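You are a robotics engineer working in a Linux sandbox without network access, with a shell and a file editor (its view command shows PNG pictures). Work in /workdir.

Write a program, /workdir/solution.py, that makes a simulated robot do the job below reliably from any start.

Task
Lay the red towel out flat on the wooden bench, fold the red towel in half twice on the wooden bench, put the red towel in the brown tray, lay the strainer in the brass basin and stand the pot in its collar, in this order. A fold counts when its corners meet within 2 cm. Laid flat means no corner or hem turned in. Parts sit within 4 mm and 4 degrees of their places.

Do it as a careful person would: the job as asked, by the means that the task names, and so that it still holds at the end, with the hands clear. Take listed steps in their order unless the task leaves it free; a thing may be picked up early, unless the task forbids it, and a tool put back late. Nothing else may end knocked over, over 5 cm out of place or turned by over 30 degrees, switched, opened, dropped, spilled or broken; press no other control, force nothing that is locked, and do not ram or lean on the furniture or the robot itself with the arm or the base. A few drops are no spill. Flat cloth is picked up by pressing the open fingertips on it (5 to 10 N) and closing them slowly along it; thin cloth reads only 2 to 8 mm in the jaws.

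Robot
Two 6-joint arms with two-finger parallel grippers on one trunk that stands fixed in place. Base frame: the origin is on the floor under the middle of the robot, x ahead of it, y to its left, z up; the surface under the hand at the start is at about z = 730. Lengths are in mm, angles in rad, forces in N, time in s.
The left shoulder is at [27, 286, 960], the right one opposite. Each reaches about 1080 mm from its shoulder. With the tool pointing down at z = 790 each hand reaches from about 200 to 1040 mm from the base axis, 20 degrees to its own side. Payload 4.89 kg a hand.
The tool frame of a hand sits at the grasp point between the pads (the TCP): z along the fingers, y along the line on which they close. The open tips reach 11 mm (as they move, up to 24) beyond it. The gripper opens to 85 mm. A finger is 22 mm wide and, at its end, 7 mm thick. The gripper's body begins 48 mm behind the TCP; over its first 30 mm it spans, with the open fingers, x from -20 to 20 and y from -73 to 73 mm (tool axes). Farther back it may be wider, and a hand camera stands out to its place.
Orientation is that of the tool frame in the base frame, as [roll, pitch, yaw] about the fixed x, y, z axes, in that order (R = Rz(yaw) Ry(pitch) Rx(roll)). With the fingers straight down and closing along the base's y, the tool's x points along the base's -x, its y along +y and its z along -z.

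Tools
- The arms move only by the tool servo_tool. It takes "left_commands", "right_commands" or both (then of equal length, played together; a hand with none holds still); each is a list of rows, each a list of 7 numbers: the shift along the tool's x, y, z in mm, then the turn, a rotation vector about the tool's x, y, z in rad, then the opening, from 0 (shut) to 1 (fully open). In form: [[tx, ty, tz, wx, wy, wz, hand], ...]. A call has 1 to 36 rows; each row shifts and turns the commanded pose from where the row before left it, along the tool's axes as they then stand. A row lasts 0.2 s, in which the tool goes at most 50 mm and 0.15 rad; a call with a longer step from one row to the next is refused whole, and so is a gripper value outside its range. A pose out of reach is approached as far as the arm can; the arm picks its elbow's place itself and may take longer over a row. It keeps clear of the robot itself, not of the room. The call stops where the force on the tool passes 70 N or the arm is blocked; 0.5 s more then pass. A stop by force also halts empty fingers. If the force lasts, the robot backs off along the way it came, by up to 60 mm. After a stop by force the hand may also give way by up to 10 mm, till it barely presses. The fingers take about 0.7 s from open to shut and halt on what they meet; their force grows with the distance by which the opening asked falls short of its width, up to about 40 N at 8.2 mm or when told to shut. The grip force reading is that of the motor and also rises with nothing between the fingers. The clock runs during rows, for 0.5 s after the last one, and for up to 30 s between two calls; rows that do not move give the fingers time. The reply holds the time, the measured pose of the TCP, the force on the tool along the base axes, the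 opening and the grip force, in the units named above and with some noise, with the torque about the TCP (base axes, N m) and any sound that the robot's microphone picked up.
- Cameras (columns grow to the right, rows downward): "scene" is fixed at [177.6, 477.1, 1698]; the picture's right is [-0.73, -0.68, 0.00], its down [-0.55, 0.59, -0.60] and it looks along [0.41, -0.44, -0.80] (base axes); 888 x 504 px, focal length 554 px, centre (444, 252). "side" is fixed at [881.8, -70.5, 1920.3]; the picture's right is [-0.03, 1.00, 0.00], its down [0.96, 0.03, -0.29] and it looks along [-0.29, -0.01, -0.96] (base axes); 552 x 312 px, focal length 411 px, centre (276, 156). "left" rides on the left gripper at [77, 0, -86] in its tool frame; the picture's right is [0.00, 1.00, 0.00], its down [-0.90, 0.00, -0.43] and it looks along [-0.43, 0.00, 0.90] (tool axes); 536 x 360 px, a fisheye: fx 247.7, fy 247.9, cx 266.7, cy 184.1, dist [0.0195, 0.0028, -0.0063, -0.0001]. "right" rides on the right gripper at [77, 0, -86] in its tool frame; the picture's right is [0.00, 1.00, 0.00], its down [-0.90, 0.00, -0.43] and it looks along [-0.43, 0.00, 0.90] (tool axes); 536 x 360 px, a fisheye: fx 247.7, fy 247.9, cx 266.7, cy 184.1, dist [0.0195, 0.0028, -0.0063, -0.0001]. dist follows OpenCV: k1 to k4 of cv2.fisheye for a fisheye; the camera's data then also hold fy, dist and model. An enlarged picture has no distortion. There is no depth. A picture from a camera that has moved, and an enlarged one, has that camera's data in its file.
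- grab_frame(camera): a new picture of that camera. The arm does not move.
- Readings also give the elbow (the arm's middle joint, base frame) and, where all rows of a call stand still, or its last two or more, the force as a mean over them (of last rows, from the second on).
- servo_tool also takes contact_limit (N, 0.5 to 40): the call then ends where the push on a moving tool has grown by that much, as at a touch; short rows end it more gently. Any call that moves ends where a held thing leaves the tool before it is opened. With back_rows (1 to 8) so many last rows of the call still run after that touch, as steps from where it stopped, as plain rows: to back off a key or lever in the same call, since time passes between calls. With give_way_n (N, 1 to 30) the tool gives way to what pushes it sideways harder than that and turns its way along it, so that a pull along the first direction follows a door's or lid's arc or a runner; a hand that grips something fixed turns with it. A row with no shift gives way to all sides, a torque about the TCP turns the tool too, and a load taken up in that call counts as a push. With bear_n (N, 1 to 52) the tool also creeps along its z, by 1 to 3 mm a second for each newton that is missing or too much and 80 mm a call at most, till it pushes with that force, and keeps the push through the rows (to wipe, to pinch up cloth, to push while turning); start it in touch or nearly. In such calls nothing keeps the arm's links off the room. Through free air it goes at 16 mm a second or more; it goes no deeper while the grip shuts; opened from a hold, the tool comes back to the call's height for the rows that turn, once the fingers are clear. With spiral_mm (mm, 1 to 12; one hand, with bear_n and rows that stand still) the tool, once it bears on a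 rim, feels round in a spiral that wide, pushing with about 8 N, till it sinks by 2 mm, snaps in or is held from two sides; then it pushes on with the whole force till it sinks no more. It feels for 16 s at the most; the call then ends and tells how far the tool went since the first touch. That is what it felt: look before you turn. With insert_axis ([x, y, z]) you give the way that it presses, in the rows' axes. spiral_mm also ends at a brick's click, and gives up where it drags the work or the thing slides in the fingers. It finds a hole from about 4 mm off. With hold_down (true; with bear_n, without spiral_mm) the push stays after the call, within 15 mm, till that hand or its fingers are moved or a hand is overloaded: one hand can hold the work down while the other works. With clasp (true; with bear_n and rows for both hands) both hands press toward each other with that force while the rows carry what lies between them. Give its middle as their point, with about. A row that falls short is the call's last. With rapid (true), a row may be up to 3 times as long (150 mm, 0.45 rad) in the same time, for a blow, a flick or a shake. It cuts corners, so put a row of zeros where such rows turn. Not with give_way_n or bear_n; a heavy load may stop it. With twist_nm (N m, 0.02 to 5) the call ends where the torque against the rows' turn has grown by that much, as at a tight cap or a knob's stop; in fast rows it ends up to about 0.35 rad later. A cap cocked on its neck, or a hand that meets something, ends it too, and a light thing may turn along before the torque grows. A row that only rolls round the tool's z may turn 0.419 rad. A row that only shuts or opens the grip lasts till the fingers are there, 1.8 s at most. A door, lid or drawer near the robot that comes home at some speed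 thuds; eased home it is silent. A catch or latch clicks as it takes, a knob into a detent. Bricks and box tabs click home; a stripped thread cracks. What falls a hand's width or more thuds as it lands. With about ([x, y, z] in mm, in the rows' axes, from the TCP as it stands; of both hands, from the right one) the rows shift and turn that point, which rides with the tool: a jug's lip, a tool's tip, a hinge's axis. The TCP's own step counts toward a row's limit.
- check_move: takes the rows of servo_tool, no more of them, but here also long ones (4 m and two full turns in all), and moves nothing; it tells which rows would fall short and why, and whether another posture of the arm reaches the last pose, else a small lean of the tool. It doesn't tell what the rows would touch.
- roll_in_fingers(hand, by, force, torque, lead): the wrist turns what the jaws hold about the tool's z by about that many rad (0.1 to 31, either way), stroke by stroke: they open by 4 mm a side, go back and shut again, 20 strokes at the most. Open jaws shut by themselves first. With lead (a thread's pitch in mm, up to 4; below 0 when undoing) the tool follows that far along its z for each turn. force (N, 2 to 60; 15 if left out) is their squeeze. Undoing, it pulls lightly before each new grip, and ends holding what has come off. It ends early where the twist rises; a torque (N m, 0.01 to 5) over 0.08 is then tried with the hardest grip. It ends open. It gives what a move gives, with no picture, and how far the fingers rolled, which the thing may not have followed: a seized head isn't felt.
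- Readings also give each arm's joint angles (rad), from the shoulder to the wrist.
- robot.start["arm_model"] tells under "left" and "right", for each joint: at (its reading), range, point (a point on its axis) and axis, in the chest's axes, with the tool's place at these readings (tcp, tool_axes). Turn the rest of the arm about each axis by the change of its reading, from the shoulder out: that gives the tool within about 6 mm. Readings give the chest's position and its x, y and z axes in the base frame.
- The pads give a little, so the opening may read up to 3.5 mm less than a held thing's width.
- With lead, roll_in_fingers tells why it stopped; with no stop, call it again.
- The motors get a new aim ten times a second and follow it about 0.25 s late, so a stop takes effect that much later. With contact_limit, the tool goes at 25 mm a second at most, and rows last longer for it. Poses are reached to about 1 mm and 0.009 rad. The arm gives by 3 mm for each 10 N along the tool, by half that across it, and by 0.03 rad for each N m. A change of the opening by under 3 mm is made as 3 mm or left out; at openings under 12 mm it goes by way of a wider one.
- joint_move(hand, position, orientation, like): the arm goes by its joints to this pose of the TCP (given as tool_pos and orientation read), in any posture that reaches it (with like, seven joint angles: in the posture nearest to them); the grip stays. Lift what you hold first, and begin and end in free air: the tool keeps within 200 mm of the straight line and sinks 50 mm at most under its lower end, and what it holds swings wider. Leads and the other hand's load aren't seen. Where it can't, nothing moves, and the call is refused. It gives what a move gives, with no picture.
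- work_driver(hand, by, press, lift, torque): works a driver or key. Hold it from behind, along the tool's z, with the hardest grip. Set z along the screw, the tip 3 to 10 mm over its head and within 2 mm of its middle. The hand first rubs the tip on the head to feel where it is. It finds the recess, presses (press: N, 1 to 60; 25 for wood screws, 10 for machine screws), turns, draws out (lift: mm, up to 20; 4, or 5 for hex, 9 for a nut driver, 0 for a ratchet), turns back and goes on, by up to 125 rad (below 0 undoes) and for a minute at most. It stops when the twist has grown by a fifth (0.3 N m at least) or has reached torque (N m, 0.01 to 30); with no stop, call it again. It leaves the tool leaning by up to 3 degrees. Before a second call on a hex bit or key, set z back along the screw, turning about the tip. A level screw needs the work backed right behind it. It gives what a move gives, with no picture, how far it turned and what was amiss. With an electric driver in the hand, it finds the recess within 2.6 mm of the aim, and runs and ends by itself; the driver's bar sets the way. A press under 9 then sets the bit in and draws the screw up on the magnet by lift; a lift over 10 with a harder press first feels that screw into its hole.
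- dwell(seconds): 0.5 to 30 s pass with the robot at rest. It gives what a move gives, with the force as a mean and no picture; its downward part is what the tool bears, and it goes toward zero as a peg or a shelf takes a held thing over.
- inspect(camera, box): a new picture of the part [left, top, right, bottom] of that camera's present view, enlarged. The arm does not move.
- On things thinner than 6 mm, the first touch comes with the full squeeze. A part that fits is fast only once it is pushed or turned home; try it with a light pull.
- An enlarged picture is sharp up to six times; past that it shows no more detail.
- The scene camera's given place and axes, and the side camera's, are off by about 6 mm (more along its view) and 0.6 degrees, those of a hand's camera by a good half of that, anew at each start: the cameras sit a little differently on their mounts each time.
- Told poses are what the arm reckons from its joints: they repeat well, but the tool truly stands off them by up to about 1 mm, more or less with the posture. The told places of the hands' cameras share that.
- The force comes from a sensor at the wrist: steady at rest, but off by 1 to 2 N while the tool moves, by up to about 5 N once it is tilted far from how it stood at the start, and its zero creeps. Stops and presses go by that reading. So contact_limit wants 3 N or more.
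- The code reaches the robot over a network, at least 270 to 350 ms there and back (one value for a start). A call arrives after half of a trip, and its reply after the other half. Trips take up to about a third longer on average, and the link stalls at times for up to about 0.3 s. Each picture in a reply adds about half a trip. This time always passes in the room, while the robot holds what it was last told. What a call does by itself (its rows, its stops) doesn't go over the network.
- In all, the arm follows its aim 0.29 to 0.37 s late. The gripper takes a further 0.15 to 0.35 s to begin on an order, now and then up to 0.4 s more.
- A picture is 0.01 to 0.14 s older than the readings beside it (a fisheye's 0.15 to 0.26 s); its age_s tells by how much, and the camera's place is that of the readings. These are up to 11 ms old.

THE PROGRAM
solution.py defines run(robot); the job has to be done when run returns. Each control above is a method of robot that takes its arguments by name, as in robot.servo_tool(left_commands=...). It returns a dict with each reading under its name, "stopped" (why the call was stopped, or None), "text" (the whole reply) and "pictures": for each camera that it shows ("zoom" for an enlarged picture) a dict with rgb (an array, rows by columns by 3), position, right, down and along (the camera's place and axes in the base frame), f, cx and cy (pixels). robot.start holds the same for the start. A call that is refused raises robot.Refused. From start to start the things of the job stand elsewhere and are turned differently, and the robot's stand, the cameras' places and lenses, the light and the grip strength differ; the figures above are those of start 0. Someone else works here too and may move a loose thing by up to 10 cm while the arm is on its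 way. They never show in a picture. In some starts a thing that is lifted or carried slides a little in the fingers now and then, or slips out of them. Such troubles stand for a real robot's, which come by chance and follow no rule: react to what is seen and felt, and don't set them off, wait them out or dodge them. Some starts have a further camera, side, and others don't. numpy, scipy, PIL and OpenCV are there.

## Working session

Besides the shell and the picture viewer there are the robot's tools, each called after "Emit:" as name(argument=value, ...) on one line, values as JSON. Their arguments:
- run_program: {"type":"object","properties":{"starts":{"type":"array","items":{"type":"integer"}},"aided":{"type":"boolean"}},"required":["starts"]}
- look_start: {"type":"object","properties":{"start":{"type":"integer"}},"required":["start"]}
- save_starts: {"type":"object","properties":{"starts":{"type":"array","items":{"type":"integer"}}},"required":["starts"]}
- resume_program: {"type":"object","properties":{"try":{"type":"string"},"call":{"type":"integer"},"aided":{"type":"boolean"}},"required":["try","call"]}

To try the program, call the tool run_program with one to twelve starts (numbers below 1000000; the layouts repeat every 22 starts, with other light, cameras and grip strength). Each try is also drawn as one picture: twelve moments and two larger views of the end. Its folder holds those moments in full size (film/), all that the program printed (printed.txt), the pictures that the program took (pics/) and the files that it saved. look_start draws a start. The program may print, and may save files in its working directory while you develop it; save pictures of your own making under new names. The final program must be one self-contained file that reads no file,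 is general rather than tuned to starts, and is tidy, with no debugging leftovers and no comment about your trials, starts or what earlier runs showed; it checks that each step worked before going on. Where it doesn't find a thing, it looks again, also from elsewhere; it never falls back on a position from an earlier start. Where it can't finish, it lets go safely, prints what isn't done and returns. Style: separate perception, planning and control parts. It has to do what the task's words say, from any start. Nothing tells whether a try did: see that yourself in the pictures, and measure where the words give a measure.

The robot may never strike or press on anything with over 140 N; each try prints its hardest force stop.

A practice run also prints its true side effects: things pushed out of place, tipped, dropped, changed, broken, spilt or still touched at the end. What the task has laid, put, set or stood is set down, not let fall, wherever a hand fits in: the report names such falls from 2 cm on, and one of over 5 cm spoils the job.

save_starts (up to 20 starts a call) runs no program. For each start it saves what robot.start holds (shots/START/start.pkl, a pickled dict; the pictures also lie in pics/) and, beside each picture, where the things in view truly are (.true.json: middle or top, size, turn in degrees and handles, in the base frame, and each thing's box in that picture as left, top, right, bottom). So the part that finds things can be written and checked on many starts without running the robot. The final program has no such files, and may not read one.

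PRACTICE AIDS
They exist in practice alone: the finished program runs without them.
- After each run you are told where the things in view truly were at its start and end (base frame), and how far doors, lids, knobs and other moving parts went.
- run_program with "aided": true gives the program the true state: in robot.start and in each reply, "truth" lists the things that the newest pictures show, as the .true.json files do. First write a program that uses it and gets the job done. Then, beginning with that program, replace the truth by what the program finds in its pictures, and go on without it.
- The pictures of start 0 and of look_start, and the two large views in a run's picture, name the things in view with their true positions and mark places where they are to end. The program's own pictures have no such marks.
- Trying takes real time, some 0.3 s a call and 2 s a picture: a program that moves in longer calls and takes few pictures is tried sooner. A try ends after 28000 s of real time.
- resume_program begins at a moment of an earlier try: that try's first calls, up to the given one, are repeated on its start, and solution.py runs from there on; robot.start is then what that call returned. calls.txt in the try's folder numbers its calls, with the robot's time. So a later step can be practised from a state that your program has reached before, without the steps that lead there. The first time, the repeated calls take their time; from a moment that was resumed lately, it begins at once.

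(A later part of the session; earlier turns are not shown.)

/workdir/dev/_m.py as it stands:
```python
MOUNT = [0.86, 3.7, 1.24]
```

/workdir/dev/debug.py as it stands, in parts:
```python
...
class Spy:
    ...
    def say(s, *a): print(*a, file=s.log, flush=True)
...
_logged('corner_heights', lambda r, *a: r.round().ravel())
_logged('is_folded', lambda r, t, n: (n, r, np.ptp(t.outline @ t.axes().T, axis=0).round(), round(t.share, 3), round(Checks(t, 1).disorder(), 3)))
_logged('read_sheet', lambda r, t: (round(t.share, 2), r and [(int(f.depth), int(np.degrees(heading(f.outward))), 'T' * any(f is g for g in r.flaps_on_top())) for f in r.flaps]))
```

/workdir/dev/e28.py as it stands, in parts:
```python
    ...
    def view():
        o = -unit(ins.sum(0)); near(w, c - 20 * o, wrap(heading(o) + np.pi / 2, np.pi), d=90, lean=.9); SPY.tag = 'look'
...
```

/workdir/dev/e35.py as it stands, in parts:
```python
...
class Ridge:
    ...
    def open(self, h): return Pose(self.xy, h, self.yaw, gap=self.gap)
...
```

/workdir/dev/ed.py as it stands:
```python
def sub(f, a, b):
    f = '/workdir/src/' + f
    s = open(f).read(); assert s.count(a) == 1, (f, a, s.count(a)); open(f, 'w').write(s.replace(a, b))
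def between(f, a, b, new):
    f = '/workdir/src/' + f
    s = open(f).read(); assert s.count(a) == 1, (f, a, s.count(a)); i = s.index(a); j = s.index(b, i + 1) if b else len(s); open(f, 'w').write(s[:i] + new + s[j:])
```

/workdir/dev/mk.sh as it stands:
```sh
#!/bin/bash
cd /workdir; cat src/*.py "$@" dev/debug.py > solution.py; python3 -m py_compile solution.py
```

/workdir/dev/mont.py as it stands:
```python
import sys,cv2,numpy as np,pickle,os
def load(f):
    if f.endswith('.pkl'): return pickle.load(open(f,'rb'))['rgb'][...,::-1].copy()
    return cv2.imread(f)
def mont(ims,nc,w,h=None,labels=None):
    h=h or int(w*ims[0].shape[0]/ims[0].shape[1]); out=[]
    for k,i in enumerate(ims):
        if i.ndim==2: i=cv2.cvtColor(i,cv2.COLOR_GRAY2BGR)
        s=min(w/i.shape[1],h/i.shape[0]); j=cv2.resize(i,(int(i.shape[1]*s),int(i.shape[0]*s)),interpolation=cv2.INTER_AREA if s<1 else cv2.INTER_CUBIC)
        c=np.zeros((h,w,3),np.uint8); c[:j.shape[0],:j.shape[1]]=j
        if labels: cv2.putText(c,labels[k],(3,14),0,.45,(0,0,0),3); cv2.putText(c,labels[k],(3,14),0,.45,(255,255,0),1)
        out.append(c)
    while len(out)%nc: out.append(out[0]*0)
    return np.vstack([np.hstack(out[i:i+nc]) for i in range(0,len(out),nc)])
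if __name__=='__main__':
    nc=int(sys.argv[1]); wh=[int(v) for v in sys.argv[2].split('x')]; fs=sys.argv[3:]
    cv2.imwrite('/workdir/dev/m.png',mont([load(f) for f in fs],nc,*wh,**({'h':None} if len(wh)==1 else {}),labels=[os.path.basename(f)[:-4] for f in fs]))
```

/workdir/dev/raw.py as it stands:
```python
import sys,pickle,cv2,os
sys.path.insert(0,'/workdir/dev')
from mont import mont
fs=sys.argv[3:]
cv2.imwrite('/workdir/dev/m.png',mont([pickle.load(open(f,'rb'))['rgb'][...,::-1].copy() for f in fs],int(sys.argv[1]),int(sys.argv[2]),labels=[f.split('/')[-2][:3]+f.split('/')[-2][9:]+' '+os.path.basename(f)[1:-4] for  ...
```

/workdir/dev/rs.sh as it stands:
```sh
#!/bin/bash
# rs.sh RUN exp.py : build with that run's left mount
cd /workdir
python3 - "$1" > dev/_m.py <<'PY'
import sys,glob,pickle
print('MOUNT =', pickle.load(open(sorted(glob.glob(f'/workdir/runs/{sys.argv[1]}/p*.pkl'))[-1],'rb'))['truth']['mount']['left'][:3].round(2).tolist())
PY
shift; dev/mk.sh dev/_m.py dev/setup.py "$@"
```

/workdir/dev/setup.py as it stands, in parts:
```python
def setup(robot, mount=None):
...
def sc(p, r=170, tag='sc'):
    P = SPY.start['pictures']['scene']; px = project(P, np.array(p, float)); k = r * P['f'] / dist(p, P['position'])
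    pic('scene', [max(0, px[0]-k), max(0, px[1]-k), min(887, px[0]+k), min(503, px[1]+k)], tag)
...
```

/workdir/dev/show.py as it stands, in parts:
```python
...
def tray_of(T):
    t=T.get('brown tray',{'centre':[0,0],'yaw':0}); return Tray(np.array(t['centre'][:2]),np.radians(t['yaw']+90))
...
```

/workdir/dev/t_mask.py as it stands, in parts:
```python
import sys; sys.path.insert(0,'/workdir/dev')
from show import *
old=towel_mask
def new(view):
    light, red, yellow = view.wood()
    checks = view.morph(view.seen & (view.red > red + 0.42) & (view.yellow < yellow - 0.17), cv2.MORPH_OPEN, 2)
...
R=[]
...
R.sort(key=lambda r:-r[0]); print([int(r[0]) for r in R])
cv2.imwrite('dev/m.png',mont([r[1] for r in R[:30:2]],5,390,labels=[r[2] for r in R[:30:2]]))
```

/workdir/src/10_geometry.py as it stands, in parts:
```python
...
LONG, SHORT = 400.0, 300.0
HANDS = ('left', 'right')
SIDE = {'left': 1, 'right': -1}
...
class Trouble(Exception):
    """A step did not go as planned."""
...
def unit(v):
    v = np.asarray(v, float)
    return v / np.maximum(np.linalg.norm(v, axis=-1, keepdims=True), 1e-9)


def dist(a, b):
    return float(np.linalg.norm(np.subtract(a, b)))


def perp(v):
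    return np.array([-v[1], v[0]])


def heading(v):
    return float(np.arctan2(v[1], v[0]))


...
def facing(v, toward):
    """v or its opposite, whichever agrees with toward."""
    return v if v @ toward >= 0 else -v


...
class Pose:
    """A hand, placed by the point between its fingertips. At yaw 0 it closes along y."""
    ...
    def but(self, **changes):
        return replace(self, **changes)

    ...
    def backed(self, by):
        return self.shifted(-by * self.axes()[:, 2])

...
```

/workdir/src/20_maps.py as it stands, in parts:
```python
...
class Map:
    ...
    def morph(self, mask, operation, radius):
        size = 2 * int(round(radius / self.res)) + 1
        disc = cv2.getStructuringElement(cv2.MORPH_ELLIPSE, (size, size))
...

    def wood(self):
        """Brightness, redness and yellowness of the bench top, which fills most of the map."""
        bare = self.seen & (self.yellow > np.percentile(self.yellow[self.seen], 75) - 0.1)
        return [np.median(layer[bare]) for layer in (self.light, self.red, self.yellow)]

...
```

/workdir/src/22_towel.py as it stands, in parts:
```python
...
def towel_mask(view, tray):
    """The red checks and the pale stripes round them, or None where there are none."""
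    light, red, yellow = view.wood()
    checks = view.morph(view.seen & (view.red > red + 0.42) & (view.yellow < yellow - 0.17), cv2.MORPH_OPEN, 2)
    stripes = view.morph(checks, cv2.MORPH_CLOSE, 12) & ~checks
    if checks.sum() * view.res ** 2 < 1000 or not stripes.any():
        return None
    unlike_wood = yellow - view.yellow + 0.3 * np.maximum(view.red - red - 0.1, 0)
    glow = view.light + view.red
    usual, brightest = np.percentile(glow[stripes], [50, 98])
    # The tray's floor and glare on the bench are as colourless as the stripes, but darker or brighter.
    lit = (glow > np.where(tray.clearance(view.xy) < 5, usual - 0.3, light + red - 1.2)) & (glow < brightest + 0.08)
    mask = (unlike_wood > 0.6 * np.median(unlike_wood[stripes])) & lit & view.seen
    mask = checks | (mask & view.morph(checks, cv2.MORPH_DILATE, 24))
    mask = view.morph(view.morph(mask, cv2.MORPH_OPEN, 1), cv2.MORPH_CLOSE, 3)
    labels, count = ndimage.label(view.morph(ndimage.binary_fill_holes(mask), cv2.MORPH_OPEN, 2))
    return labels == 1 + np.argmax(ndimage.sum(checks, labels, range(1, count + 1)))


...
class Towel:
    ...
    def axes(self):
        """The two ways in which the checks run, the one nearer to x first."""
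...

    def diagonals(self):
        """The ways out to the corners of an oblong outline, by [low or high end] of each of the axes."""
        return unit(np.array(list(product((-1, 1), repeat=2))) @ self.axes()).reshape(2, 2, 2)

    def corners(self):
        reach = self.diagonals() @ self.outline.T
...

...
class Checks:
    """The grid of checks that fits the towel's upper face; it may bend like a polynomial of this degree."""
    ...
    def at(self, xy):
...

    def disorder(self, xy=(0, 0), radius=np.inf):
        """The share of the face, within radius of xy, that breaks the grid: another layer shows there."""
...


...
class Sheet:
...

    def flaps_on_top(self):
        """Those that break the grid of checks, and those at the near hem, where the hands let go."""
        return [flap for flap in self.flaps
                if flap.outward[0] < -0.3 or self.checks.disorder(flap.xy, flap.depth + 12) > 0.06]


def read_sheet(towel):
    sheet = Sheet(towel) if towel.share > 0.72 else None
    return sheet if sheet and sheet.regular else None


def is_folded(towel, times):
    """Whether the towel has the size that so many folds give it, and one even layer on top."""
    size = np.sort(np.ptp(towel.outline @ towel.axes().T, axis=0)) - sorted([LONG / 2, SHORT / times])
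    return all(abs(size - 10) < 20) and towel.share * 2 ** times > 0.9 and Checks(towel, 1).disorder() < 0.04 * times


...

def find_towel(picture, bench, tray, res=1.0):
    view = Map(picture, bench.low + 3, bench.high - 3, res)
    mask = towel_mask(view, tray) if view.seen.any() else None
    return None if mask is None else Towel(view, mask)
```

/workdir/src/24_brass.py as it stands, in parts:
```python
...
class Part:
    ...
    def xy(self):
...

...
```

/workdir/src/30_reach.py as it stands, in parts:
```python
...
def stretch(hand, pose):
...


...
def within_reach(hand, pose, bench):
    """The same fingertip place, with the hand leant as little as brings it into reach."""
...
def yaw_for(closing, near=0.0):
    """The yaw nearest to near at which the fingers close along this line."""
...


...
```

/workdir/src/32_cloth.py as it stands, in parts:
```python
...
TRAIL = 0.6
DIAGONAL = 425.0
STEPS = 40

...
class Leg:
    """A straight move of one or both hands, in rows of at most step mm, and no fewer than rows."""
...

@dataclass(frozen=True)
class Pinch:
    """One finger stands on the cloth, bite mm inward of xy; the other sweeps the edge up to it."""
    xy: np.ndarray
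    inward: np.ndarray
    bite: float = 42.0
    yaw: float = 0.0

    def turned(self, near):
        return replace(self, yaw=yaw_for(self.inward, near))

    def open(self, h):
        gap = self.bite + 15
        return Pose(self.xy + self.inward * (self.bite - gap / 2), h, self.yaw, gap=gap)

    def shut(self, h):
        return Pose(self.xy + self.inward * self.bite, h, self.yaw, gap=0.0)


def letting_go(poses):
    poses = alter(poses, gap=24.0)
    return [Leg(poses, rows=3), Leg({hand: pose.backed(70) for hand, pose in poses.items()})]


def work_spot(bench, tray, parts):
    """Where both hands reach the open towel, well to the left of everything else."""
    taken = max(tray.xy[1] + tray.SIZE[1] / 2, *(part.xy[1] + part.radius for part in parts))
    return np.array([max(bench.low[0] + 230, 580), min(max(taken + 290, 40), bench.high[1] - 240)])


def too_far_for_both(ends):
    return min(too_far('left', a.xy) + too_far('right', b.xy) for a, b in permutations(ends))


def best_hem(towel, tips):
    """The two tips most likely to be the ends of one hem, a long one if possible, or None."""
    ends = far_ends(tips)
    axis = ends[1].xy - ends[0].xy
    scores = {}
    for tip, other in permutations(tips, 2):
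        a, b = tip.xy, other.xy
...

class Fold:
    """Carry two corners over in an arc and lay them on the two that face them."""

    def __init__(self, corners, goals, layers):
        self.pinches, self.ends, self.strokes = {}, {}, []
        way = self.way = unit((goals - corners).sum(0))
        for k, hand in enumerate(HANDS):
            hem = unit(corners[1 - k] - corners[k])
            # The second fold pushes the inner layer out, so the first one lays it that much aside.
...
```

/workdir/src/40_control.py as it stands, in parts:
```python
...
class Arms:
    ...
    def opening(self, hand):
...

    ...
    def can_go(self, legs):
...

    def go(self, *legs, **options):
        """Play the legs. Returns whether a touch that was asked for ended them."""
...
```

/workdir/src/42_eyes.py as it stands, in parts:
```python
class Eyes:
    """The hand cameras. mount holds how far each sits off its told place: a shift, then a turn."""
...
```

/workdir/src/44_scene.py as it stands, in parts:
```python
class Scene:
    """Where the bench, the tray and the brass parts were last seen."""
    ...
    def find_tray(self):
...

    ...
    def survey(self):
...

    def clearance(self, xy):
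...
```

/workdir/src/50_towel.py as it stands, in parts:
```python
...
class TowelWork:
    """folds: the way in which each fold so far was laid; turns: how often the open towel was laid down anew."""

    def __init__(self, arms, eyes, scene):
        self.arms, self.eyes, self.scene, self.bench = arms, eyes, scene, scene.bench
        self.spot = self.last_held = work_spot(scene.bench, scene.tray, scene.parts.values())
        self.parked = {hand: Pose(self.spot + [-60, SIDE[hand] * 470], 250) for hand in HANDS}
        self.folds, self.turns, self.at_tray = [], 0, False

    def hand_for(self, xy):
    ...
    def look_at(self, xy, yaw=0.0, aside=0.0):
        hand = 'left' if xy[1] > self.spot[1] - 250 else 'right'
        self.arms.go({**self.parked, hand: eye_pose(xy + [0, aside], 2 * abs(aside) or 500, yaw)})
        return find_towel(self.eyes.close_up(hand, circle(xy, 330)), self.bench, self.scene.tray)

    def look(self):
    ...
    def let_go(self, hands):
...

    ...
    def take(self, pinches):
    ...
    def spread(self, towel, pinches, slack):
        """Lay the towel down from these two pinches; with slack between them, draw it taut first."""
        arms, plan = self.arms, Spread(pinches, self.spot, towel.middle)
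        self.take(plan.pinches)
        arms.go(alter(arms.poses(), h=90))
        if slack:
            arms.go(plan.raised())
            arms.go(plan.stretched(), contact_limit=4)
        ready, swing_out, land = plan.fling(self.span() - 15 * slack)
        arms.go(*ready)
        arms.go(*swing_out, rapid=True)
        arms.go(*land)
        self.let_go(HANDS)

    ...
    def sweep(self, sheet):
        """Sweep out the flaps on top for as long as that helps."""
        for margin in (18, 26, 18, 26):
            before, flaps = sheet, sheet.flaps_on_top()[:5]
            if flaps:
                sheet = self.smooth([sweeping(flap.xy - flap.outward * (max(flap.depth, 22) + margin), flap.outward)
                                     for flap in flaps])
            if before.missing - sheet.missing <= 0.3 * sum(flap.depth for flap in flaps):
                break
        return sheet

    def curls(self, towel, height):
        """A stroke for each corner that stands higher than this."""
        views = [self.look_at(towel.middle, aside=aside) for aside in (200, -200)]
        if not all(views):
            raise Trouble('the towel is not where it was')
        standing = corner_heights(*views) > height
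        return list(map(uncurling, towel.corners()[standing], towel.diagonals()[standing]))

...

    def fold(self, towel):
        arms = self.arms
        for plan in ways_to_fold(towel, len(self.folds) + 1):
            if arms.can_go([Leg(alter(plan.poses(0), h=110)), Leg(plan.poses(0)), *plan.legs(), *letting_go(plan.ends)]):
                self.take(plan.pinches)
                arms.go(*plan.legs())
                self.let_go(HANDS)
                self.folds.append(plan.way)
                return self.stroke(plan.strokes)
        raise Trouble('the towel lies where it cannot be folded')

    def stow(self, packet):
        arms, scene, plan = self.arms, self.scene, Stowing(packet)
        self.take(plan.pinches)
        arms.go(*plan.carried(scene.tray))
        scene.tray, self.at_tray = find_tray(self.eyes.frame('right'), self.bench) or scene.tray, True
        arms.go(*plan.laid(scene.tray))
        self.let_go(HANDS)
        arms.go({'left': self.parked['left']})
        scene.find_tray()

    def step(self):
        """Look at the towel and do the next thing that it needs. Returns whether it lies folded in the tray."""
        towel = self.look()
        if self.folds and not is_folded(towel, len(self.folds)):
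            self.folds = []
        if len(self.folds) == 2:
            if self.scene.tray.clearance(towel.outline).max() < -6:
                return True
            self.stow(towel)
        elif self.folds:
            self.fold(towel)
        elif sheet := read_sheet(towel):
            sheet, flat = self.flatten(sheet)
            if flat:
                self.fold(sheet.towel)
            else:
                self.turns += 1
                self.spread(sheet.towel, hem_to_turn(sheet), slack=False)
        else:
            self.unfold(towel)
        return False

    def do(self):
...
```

View /workdir/dev/m.png

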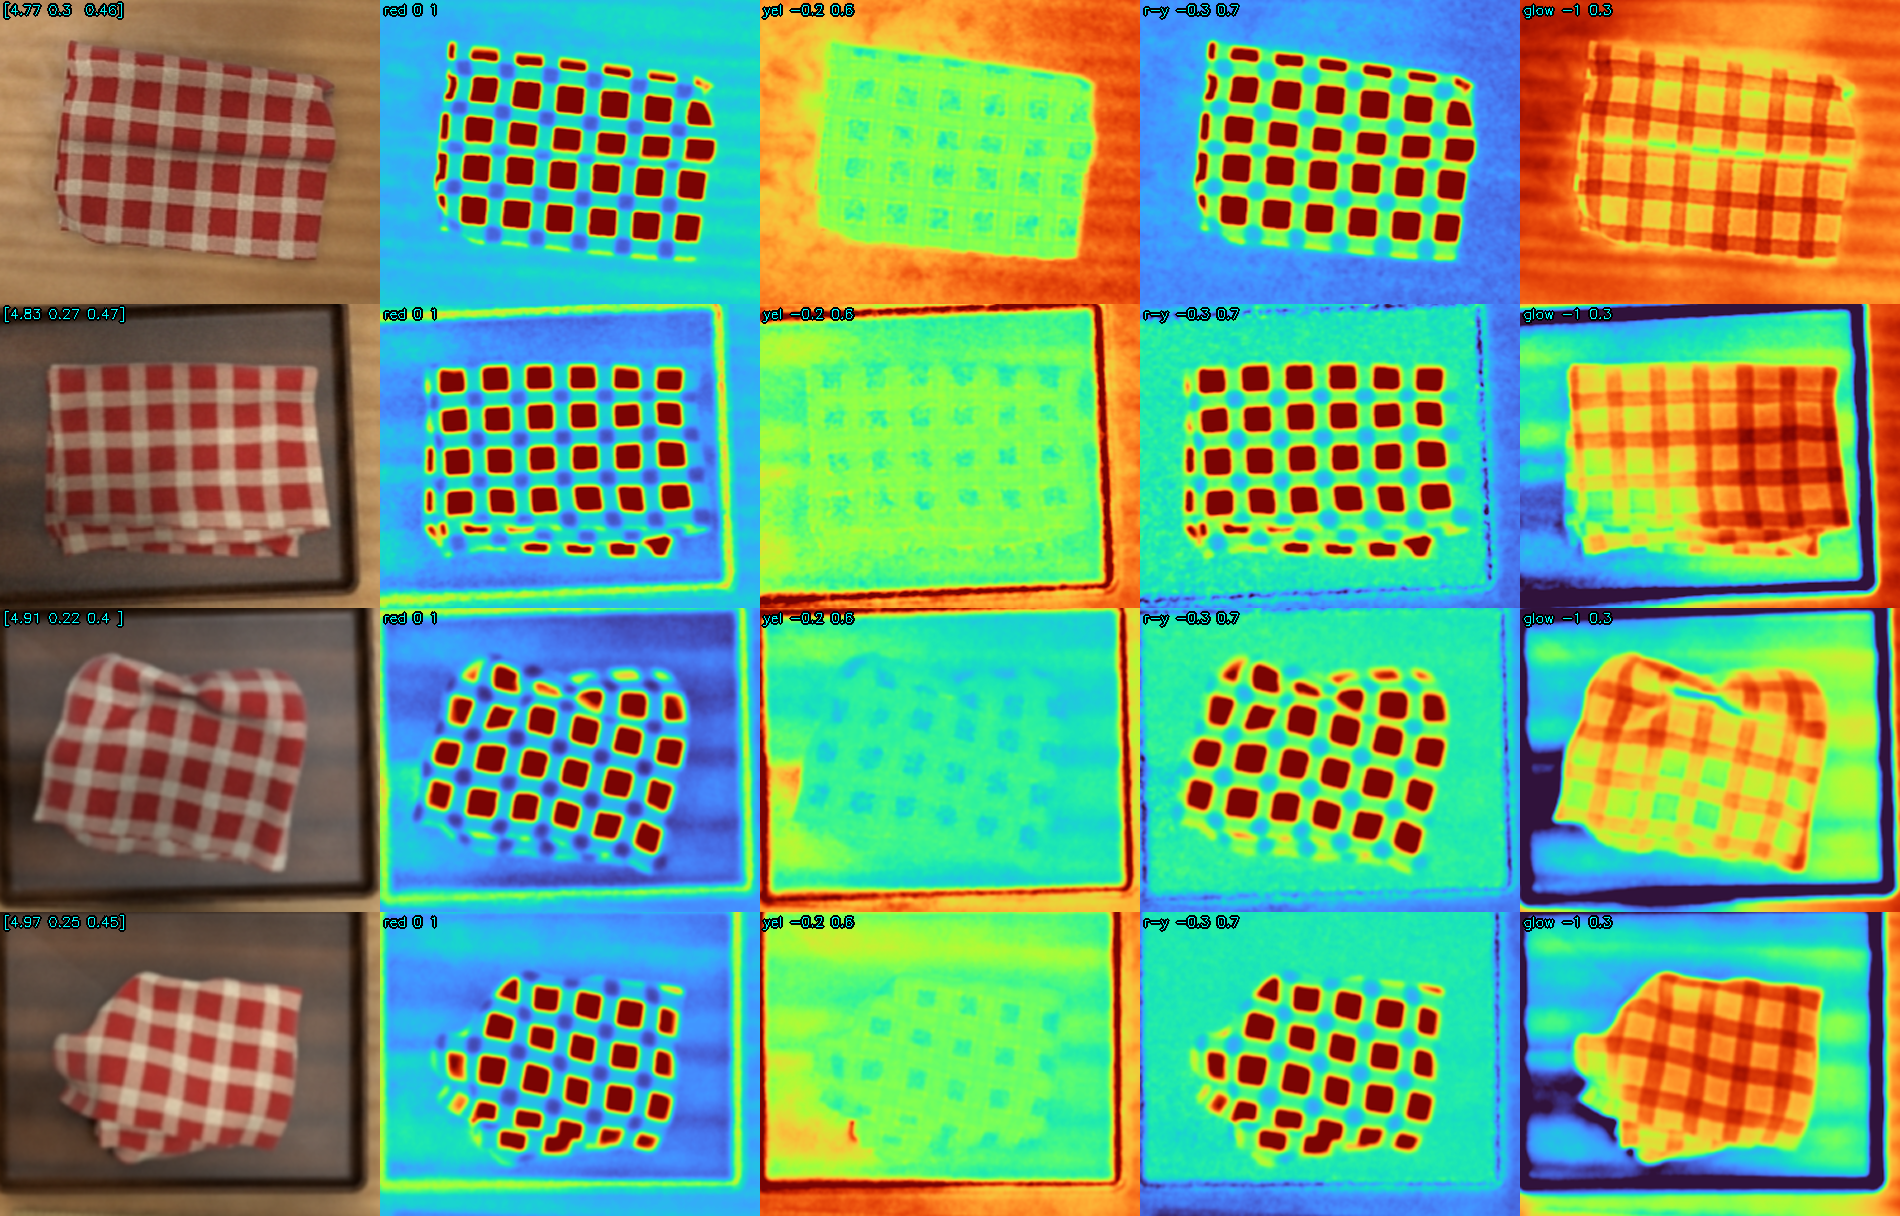

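```bash
cd /workdir && python3 - <<'E'
exec(open('dev/ed.py').read())
between('22_towel.py','    glow = view.light + view.red','    mask = checks | (mask','''    mask = (unlike_wood > 0.6 * np.median(unlike_wood[stripes])) & view.seen
    # Glare on the bench and the tray's floor are pale too, but less pink, and the floor is darker than the cloth by it.
    glow, pink = view.light + view.red - light - red, view.red - view.yellow - red + yellow
    cloth_glow = view.blur(glow * checks, 12) / (view.blur(checks, 12) + 1e-6)
    mask &= np.where(tray.clearance(view.xy) < 5, (glow > cloth_glow - 0.14) | (pink > 0.33), (glow > -1.2) & (pink > 0.075))
''')
sub('20_maps.py','    def wood(self):','''    def blur(self, layer, radius):
        return cv2.GaussianBlur(layer.astype(np.float32), (0, 0), radius / self.res)

    def wood(self):''')
s=open('dev/t_mask.py').read()
s="""import sys; sys.path.insert(0,'/workdir/dev')
from show import *
new=towel_mask
o=open('src_bak2/22_towel.py').read(); exec(o[:o.index('@dataclass')]); old=towel_mask
"""+s[s.index('R=[]'):].replace('new(v)','new(v,tray_of(T))').replace("R[:30:2]","R[:26:2]+R[13:27:2]")
open('dev/t_mask.py','w').write(s)
E
time python3 dev/t_mask.py runs/055_start129/p006*.pkl runs/055_start129/p011*.pkl runs/05[34]*/p004*.pkl runs/048_*/p*_{spread,trail}.pkl runs/048_*/p02*find_tray.pkl runs/048_*/p007*.pkl
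```

```text
[11714, 11502, 11145, 10457, 9513, 9286, 8962, 8731, 8500, 7949, 7746, 7280, 6458, 5516, 64, 37, 34, 0, 0, 0, 0, 0, 0, 0, 0, 0, 0, 0, 0, 0, 0, 0, 0, 0, 0, 0, 0, 0, 0, 0, 0, 0, 0, 0, 0, 0, 0, 0, 0, 0, 0, 0, 0, 0, 0, 0, 0, 0, 0, 0, 0, 0, 0, 0, 0, 0, 0, 0, 0, 0, 0, 0, 0, 0, 0, 0, 0, 0, 0, 0, 0, 0, 0, 0, 0, 0, 0, 0, 0, 0, 0, 0, 0, 0, 0, 0, 0, 0, 0, 0, 0, 0, 0, 0, 0, 0, 0, 0, 0, 0, 0, 0, 0, 0, 0, 0, 0, 0]
real	1m2.106s
user	0m59.842s
sys	0m3.280s
```

View /workdir/dev/m.png

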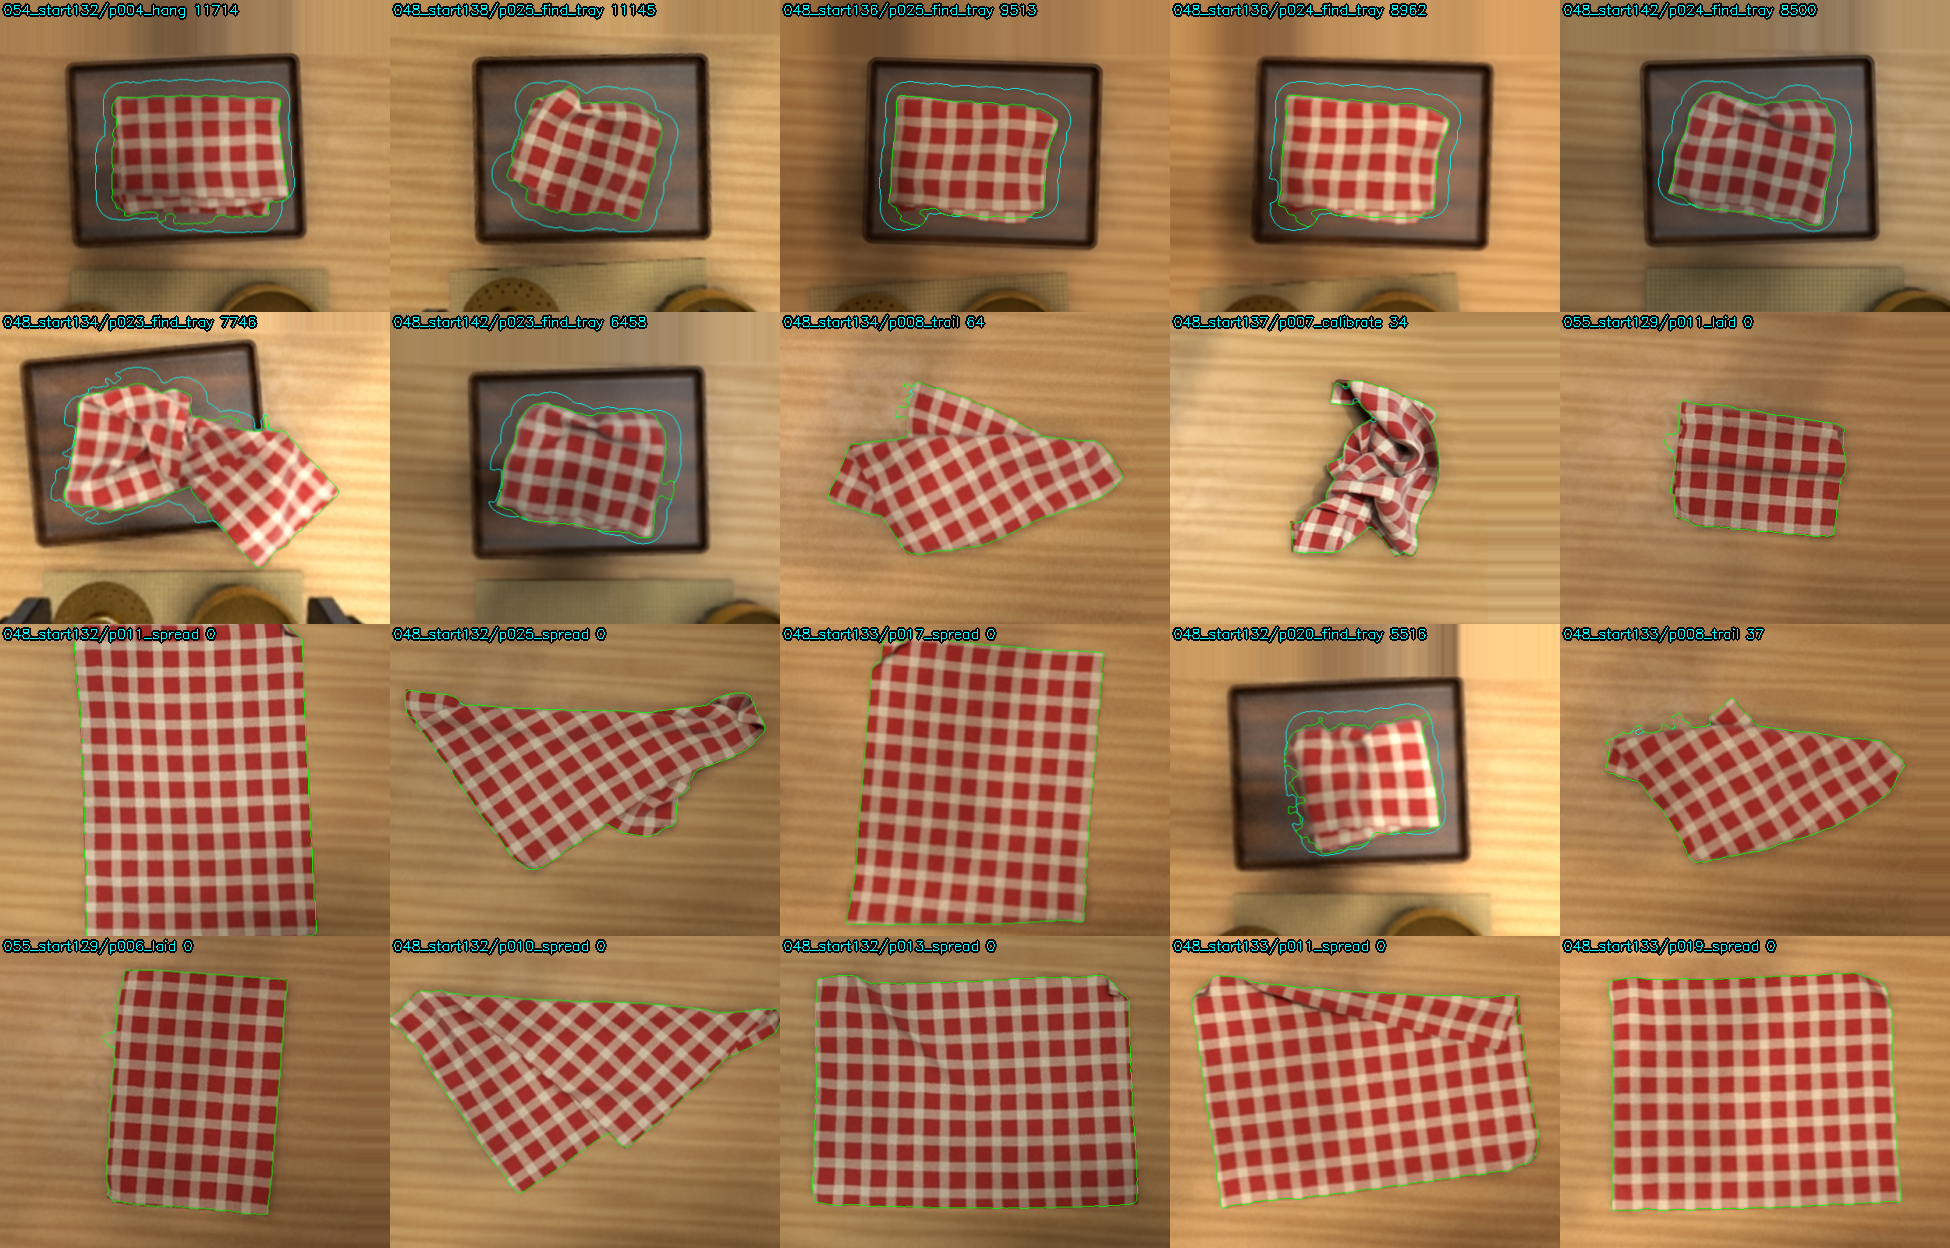

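```bash
cd /workdir && python3 - <<'E'
exec(open('dev/ed.py').read())
between('22_towel.py','    mask &= np.where(tray','    mask = checks | (mask','''    by_pink = view.morph(view.morph(pink > 0.18, cv2.MORPH_CLOSE, 8), cv2.MORPH_DILATE, 3)
    mask &= np.where(tray.clearance(view.xy) < 5, (glow > cloth_glow - 0.14) | (pink > 0.33), (glow > -1.2) & by_pink)
''')
between('22_towel.py','    def flaps_on_top','def read_sheet','''    def flaps_on_top(self):
        """Those that may lie on top: at the far hem, which lands first, only those that break the grid of checks."""
        return [flap for flap in self.flaps
                if flap.outward[0] < 0.3 or self.checks.disorder(flap.xy, flap.depth + 12) > 0.06]


''')
between('22_towel.py','def is_folded','def find_towel','''def middle_line(towel, axis):
    """The two ends of the line that has as many checks before it as behind it, along this axis of the towel."""
    counts = Checks(towel, 2).at(towel.outline)
    counts -= np.percentile(counts, [10, 90], axis=1).mean(0)[:, None]
    return towel.outline[[np.argmin(abs(counts[axis]) + (side * counts[1 - axis] < 0)) for side in (-1, 1)]]


def is_folded(towel, times):
    """Whether the towel has the size that so many folds give it, and one even layer on top."""
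    excess = np.sort(towel.size()) - sorted([LONG / 2, SHORT / times])
    return all(abs(excess - 5) < 22) and towel.share * 2 ** times > 0.85 and Checks(towel, 1).disorder() < 0.04 * times


def corner_heights(from_left, from_right, parallax):
    """How high the corners stand, by two views in which each mm of height shifts them by parallax along y."""
    shift = (from_right.corners() - from_left.corners())[..., 1]
    return (shift - shift.min()) / parallax


''')
sub('22_towel.py','    def diagonals(self):','''    def size(self):
        return np.ptp(np.percentile(self.outline @ self.axes().T, [4, 96], axis=0), axis=0)

    def diagonals(self):''')
between('32_cloth.py','def letting_go','def work_spot','''def letting_go(poses):
    """Open the hands a little, without a leaning one's lower finger going down, and draw them back."""
    poses = {hand: pose.but(gap=24.0, h=pose.h + 10 * abs(pose.axes()[2, 1])) for hand, pose in poses.items()}
    return [Leg(poses, rows=3), Leg({hand: pose.backed(70) for hand, pose in poses.items()})]


''')
sub('32_cloth.py','''    yaw: float = 0.0

    def turned''','''    yaw: float = 0.0
    sweep: float = 15.0

    def turned''') if 0 else None
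between('32_cloth.py','class Fold:',None,'''@dataclass(frozen=True)
class Ridge:
    """Both fingers draw the cloth in alike, so that it rises to a ridge at xy."""
    xy: np.ndarray
    yaw: float
    GAP = 62.0

    def open(self, h):
        return Pose(self.xy, h, self.yaw, gap=self.GAP)

    def shut(self, h):
        return Pose(self.xy, h, self.yaw, gap=0.0)


class Fold:
    """Lift the towel by the ends of its middle line till the halves hang together, and trail it down again."""

    def __init__(self, ends, hands, layers):
        along = unit(ends[1] - ends[0])
        places = ends[0] + np.outer([19, max(dist(*ends) - 17, 19 + HANDS_APART)], along)
        self.way, self.layers = facing(perp(along), np.ones(2)), layers
        # Side by side, the hands have their cameras outward.
        self.pinches = {hand: Ridge(xy, yaw_for(self.way, -0.5 * SIDE[hand])) for hand, xy in zip(hands, places)}

    def both(self, ahead, h, lean=0.0):
        return {hand: Pose(pinch.xy + ahead * self.way, h, pinch.yaw, -lean * self.way, 0.0)
                for hand, pinch in self.pinches.items()}

    def legs(self):
        drop, low = ((LONG, SHORT)[self.layers - 1] - Ridge.GAP) / 2, 6 + 4 * self.layers
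        hem = -drop / 2 - 15
        return [Leg(self.both(0, drop + 40), step=20), Leg(self.both(hem - 125, drop + 30), step=25),
                Leg(self.both(hem - 90, drop + 3, 0.1), step=12), Leg(self.both(hem, drop - 30, 0.4), step=18),
                Leg(self.both(hem + drop - 20, low + 8, TRAIL), step=16), Leg(self.both(hem + drop, low, TRAIL), step=10)]

    def strain(self):
        return max(stretch(hand, pose) for hand, pose in self.both(0, 0).items())


def ways_to_fold(towel, layers):
    """The ways of halving the towel, the easiest first: its length along y, and the next time its width along x."""
    ends = middle_line(towel, 2 - layers)
    return sorted((Fold(ends, hands, layers) for hands in list(permutations(HANDS))[layers - 1:]), key=Fold.strain)


class Stowing:
    """Lift the folded towel by both ends of its spine, and lay it in the tray with its open side first."""
    BITE = 56.0
    FAR = 1

    def __init__(self, packet):
        open_side, spine = packet.corners()[::self.FAR]
        self.way, self.width = perp(unit(spine[0] - spine[1])), dist(spine.mean(0), open_side.mean(0))
        self.start, self.span = spine.mean(0), max(dist(*spine) - 36, HANDS_APART)
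        self.drop = SHORT / 2 - self.BITE + 5
        self.pinches = {hand: Pinch(pose.xy, -self.FAR * self.way, self.BITE, pose.yaw)
                        for hand, pose in self.both(self.start, self.way, 0).items()}

    def both(self, xy, way, h, lean=0.0):
        return {hand: Pose(xy + side * self.span / 2 * perp(way), h, heading(way) - side * np.pi / 2, lean * way, 0.0)
                for hand, side in SIDE.items()}

    def over(self, tray, ahead, h):
        """The left hand may have to lean to reach the tray; it then comes nearer, so as not to stretch the spine."""
        way = tray.axes()[0]
        poses = self.both(tray.xy + ahead * way + 12 * perp(way), way, h, -0.1)
        left = within_reach('left', poses['left'], None)
        return dict(poses, left=left.but(xy=left.xy + [0, 15 * left.lean[1]]))

    def carried(self, tray):
        drop, start = self.drop, self.start - self.FAR * self.BITE * self.way
        return [Leg(self.both(start, self.way, drop + 95), step=18), Leg(self.over(tray, 0, drop + 95), step=25, rows=3)]

    def laid(self, tray):
        drop, over = self.drop, partial(self.over, tray)
        return [Leg(over(100, drop + 50), step=20), Leg(over(92, drop + 10), step=10), Leg(over(32, drop - 18), step=14),
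                Leg(over(72 - drop, 32), step=14), Leg(over(60 - drop, 22), step=8)]


''')
sub('32_cloth.py','STEPS = 40','HANDS_APART = 172.0\nSTEPS = 40')
sub('50_towel.py','2 * abs(aside) or 500, yaw','500 - abs(aside) / 3, yaw')
between('50_towel.py','        views = [self.look_at','        return list(map(uncurling','''        views = [self.look_at(towel.middle, aside=aside) for aside in (180, -180)]
        if not all(view and view.whole for view in views):
            raise Trouble('the towel is not where it was')
        standing = corner_heights(*views, parallax=360 / 440) > height
''')
sub('50_towel.py','before, flaps = sheet, sheet.flaps_on_top()[:5]','before, flaps = sheet, sorted(sheet.flaps_on_top()[:6], key=lambda flap: flap.xy[0])')
between('50_towel.py','    def fold(self, towel):','    def stow','''    def fold(self, towel):
        arms = self.arms
        for plan in ways_to_fold(towel, self.folds + 1):
            legs = plan.legs()
            if arms.can_go([Leg(plan.both(0, 110)), Leg(plan.both(0, 0)), *legs, *letting_go(legs[-1].goals)]):
                self.take(plan.pinches)
                arms.go(*legs)
                self.folds += 1
                return self.let_go(HANDS)
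        raise Trouble('the towel lies where it cannot be folded')

''')
sub('50_towel.py','self.at_tray = [], 0','self.at_tray = 0, 0')
sub('50_towel.py','folds: the way in which each fold so far was laid;','folds: how often the towel has been folded;')
sub('50_towel.py','''len(self.folds)):
            self.folds = []
        if len(self.folds) == 2:''','''self.folds):
            self.folds = 0
        if self.folds == 2:''')
sub('50_towel.py','''        self.take(plan.pinches)
        arms.go(*plan.carried''','''        scene.find_tray()
        self.take(plan.pinches)
        arms.go(*plan.carried''')
s=open('dev/debug.py').read().replace("np.ptp(t.outline @ t.axes().T, axis=0).round()","t.size().round()"); open('dev/debug.py','w').write(s)
E
cat > dev/e36.py <<'E'
STEPS = 13
def st(tag, c, r=90, z=740): sc([*c[:2], z], r, tag); SPY.say('ST', tag, corners().astype(int).tolist())
def _fold(self, towel):
    arms = self.arms; n = str(self.folds + 1)
    for plan in ways_to_fold(towel, self.folds + 1):
        if self.folds and Stowing.FAR < 0: plan.way = -plan.way
        legs = plan.legs()
        if arms.can_go([Leg(plan.both(0, 110)), Leg(plan.both(0, 0)), *legs, *letting_go(legs[-1].goals)]):
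            SPY.say('ST', 'pre' + n, corners().astype(int).tolist()); self.take(plan.pinches)
            SPY.say('GAP', [(h[0], arms.opening(h), p.xy.round().tolist()) for h, p in plan.pinches.items()])
            arms.go(legs[0]); st('hang' + n, towel.middle, 200, 820); arms.go(*legs[1:]); self.folds += 1
            self.let_go(HANDS); return
    raise Trouble('the towel lies where it cannot be folded')
TowelWork.fold = _fold
class Done(Exception): pass
_stow = TowelWork.stow
def _stow2(self, t):
    st('pre3', t.middle, 150); _stow(self, t); t = self.look(); is_folded(t, 2); st('end', t.middle, 150); raise Done
TowelWork.stow = _stow2
def run(robot):
    Stowing.FAR = 1 - 2 * (int(robot.start['pictures']['scene']['position'][0] * 10) % 2); SPY.say('FAR', Stowing.FAR)
    arms = Arms(robot); eyes = Eyes(robot, arms); scene = Scene(arms, eyes); scene.survey()
    TowelWork(arms, eyes, scene).do()
E
cat > dev/e37.py <<'E'
def run(robot):
    w = setup(robot, MOUNT); t = w.look(); w.fold(t)
    for k in range(3): w.step()
E
dev/rs.sh 037_start129 dev/e36.py dev/e37.py
```

```text
(no output)
```

Emit:
resume_program(try="037_start129", call=112, aided=true)

```text
start 129: the program ran to its end; ended at 532 s after 36 calls; force stops 0; side effects: gamchha is still touched; picture: runs/057_start129/film.png
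truly, at the start (base frame, mm): red towel middle [622.0, 61.0, 751.0], its own corners [[717.0, 0.0, 731.0], [591.0, 72.0, 732.0], [570.0, -6.0, 731.0], [693.0, 124.0, 731.0]], 21% lying open; wooden bench top [678.0, -370.0, 730.0], turned 90.0 degrees; towel tray top [391.0, -663.0, 735.0], turned -91.0 degrees; brass basin middle [657.0, -512.0, 755.0], turned 160.0 degrees; brass strainer middle [628.0, -723.0, 744.0], turned -90.0 degrees; brass water pot middle [787.0, -681.0, 783.0], turned 135.0 degrees; brown tray middle [391.0, -663.0, 741.0], turned -91.0 degrees; reed mat middle [678.0, -635.0, 732.0], turned -90.0 degrees
truly, at the end (base frame, mm): red towel middle [386.0, -658.0, 745.0], its own corners [[419.0, -756.0, 736.0], [453.0, -739.0, 738.0], [451.0, -756.0, 743.0], [485.0, -745.0, 741.0]], 26% lying open; wooden bench top [678.0, -370.0, 730.0], turned 90.0 degrees; towel tray top [391.0, -663.0, 735.0], turned -91.0 degrees; brass basin middle [657.0, -512.0, 755.0], turned 160.0 degrees; brass strainer middle [628.0, -723.0, 744.0], turned -90.0 degrees; brass water pot middle [787.0, -681.0, 783.0], turned 135.0 degrees; brown tray middle [391.0, -663.0, 741.0], turned -91.0 degrees; reed mat middle [678.0, -635.0, 732.0], turned -90.0 degrees
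EXC Trouble('a pose was out of reach')
```

```bash
cd /workdir; grep -v '^  File\|^    ' runs/057_start129/log.txt | cut -c1-300 | grep -v '^  \[.*g[68][0-9]\.[0-9] $'; python3 dev/raw.py 4 480 runs/057_start129/p*{hang1,hang2,pre3}.pkl $(ls runs/057_start129/p*.pkl | tail -1)
```

```text
pic 1 look [[418, -188, 733], [431, 212, 750], [721, 205, 731], [704, -199, 736]] 1.0 750.0
== fold
check every row is in reach
ST pre1 [[418, -188, 733], [431, 212, 750], [721, 205, 731], [704, -199, 736]]
  [35] t=447.7 l [699.2, 5.8, 32.1] F[0.1, 0.1, -0.7] g3.2 r [438.8, 16.8, 32.6] F[-0.4, -0.6, 0.1] g3.2 
GAP [('r', 3.2, [439.0, 17.0]), ('l', 3.2, [700.0, 5.0])]
  [47] t=450.8 l [698.9, 6.5, 233.6] F[0.3, -0.1, -1.4] g3.2 r [439.8, 17.2, 233.0] F[-0.1, -0.5, -0.2] g3.2 
pic 2 hang1 [[424, 5, 765], [425, 39, 771], [715, 12, 767], [710, 7, 764]] 0.08 955.0
ST hang1 [[424, 5, 765], [425, 39, 771], [715, 12, 767], [710, 7, 764]]
  [85] t=459.3 l [704.0, 87.3, 30.4] F[-0.1, -0.7, 0.1] g3.2 r [441.6, 100.5, 30.3] F[1.2, 0.2, 0.1] g3.2 
  [92] t=461.2 l [705.0, 127.0, 93.4] F[-0.9, -0.5, 0.0] g24.3 r [443.5, 139.5, 92.4] F[0.3, 0.6, 0.1] g24.3 
pic 3 hang1 [[417, -86, 737], [416, -90, 731], [709, -100, 735], [704, -101, 737]] 0.48 754.0
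-- is_folded (1, np.True_, array([302., 204.]), np.float64(0.502), np.float64(0.013))
== fold
check every row is in reach
ST pre2 [[417, -86, 737], [416, -90, 731], [709, -100, 735], [704, -101, 737]]
  [114] t=473.6 l [573.1, 90.0, 20.2] F[-0.6, 1.3, 3.2] g62.3 r [562.5, -81.1, 22.6] F[0.9, -0.2, 7.9] g53.6 
  [143] t=479.5 l [572.6, 90.4, 32.3] F[0.0, -0.1, -1.0] g3.2 r [562.1, -81.3, 32.5] F[-0.3, -0.6, -0.4] g3.6 
GAP [('r', 3.6, [562.0, -81.0]), ('l', 3.2, [573.0, 90.0])]
  [155] t=482.1 l [572.2, 91.6, 182.4] F[0.2, -0.6, -0.4] g3.2 r [560.4, -81.7, 183.1] F[-0.6, -0.3, -0.4] g3.6 
pic 4 hang2 [[547, -95, 776], [566, -79, 755], [571, -84, 758], [565, -93, 779]] 0.07 918.0
ST hang2 [[547, -95, 776], [566, -79, 755], [571, -84, 758], [565, -93, 779]]
  [194] t=489.3 l [631.9, 86.0, 34.5] F[0.7, 0.5, -1.8] g3.2 r [621.0, -84.6, 34.8] F[-1.4, -0.4, 2.6] g3.6 
  [202] t=491.3 l [671.1, 83.8, 97.6] F[1.1, 0.0, -2.0] g24.3 r [659.3, -87.7, 98.0] F[-0.5, -0.6, 2.0] g23.6 
pic 5 hang2 [[493, -88, 749], [478, -77, 731], [484, -81, 731], [508, -88, 742]] 0.26 767.0
-- is_folded (2, np.True_, array([167., 212.]), np.float64(0.281), np.float64(0.037))
== stow
pic 6 pre3 [[493, -88, 749], [478, -77, 731], [484, -81, 731], [508, -88, 742]] 0.26 767.0
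ST pre3 [[493, -88, 749], [478, -77, 731], [484, -81, 731], [508, -88, 742]]
== find_tray
pic 7 find_tray [[493, -88, 749], [478, -77, 731], [484, -81, 731], [508, -88, 742]] 0.26 767.0
  [220] t=505.6 l [626.2, 86.4, 126.0] F[0.1, -0.1, -0.1] g69.9 r [616.9, -88.0, 123.9] F[-0.7, -0.7, 0.8] g72.0 
  [225] t=507.7 l [628.3, 86.8, 18.6] F[0.1, 0.9, 5.6] g70.9 r [616.2, -87.3, 19.3] F[-1.4, -0.9, 7.3] g72.8 
  [244] t=511.7 l [591.6, 88.9, 32.7] F[0.5, -1.2, -0.4] g3.6 r [580.7, -84.4, 33.2] F[-0.3, 1.2, 0.5] g7.6 
  [285] t=519.9 l [403.7, -490.7, 210.3] F[0.2, -3.1, -0.1] g3.6 r [407.8, -668.7, 221.0] F[-0.5, 2.3, 0.8] g7.6 
  [293] t=521.4 l [381.1, -560.2, 209.4] F[-0.3, -3.9, -1.1] g3.6 r [387.1, -739.3, 220.8] F[-0.8, 3.9, 0.8] g7.6 
pic 8 find_tray [[368, -750, 842], [375, -726, 818], [388, -737, 819], [377, -737, 800]] 0.08 954.0
  [337] t=529.0 l [357.1, -561.2, 41.9] F[-0.1, -1.7, 0.0] g3.2 r [355.8, -740.7, 45.9] F[0.1, 0.9, 1.0] g7.6 
  [350] t=531.8 l [356.0, -550.3, 58.3] F[-0.1, -0.6, 0.9] g24.3 r [359.1, -740.9, 81.1] F[-0.4, -0.6, 0.1] g23.6 left hand out of reach, approached as far as the arm can: row 4 (row 4: the arm would meet the other arm; short by 16.0 mm and 0.0 rad)
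   joints [1.096, 1.347, 0.0, 0.524, 2.421, 1.377, -0.466] [-1.082, 0.244, 0.0, 2.262, 2.459, 1.655, -2.632]
!! stow a pose was out of reach
Traceback (most recent call last):
<run_path>.Trouble: a pose was out of reach
```

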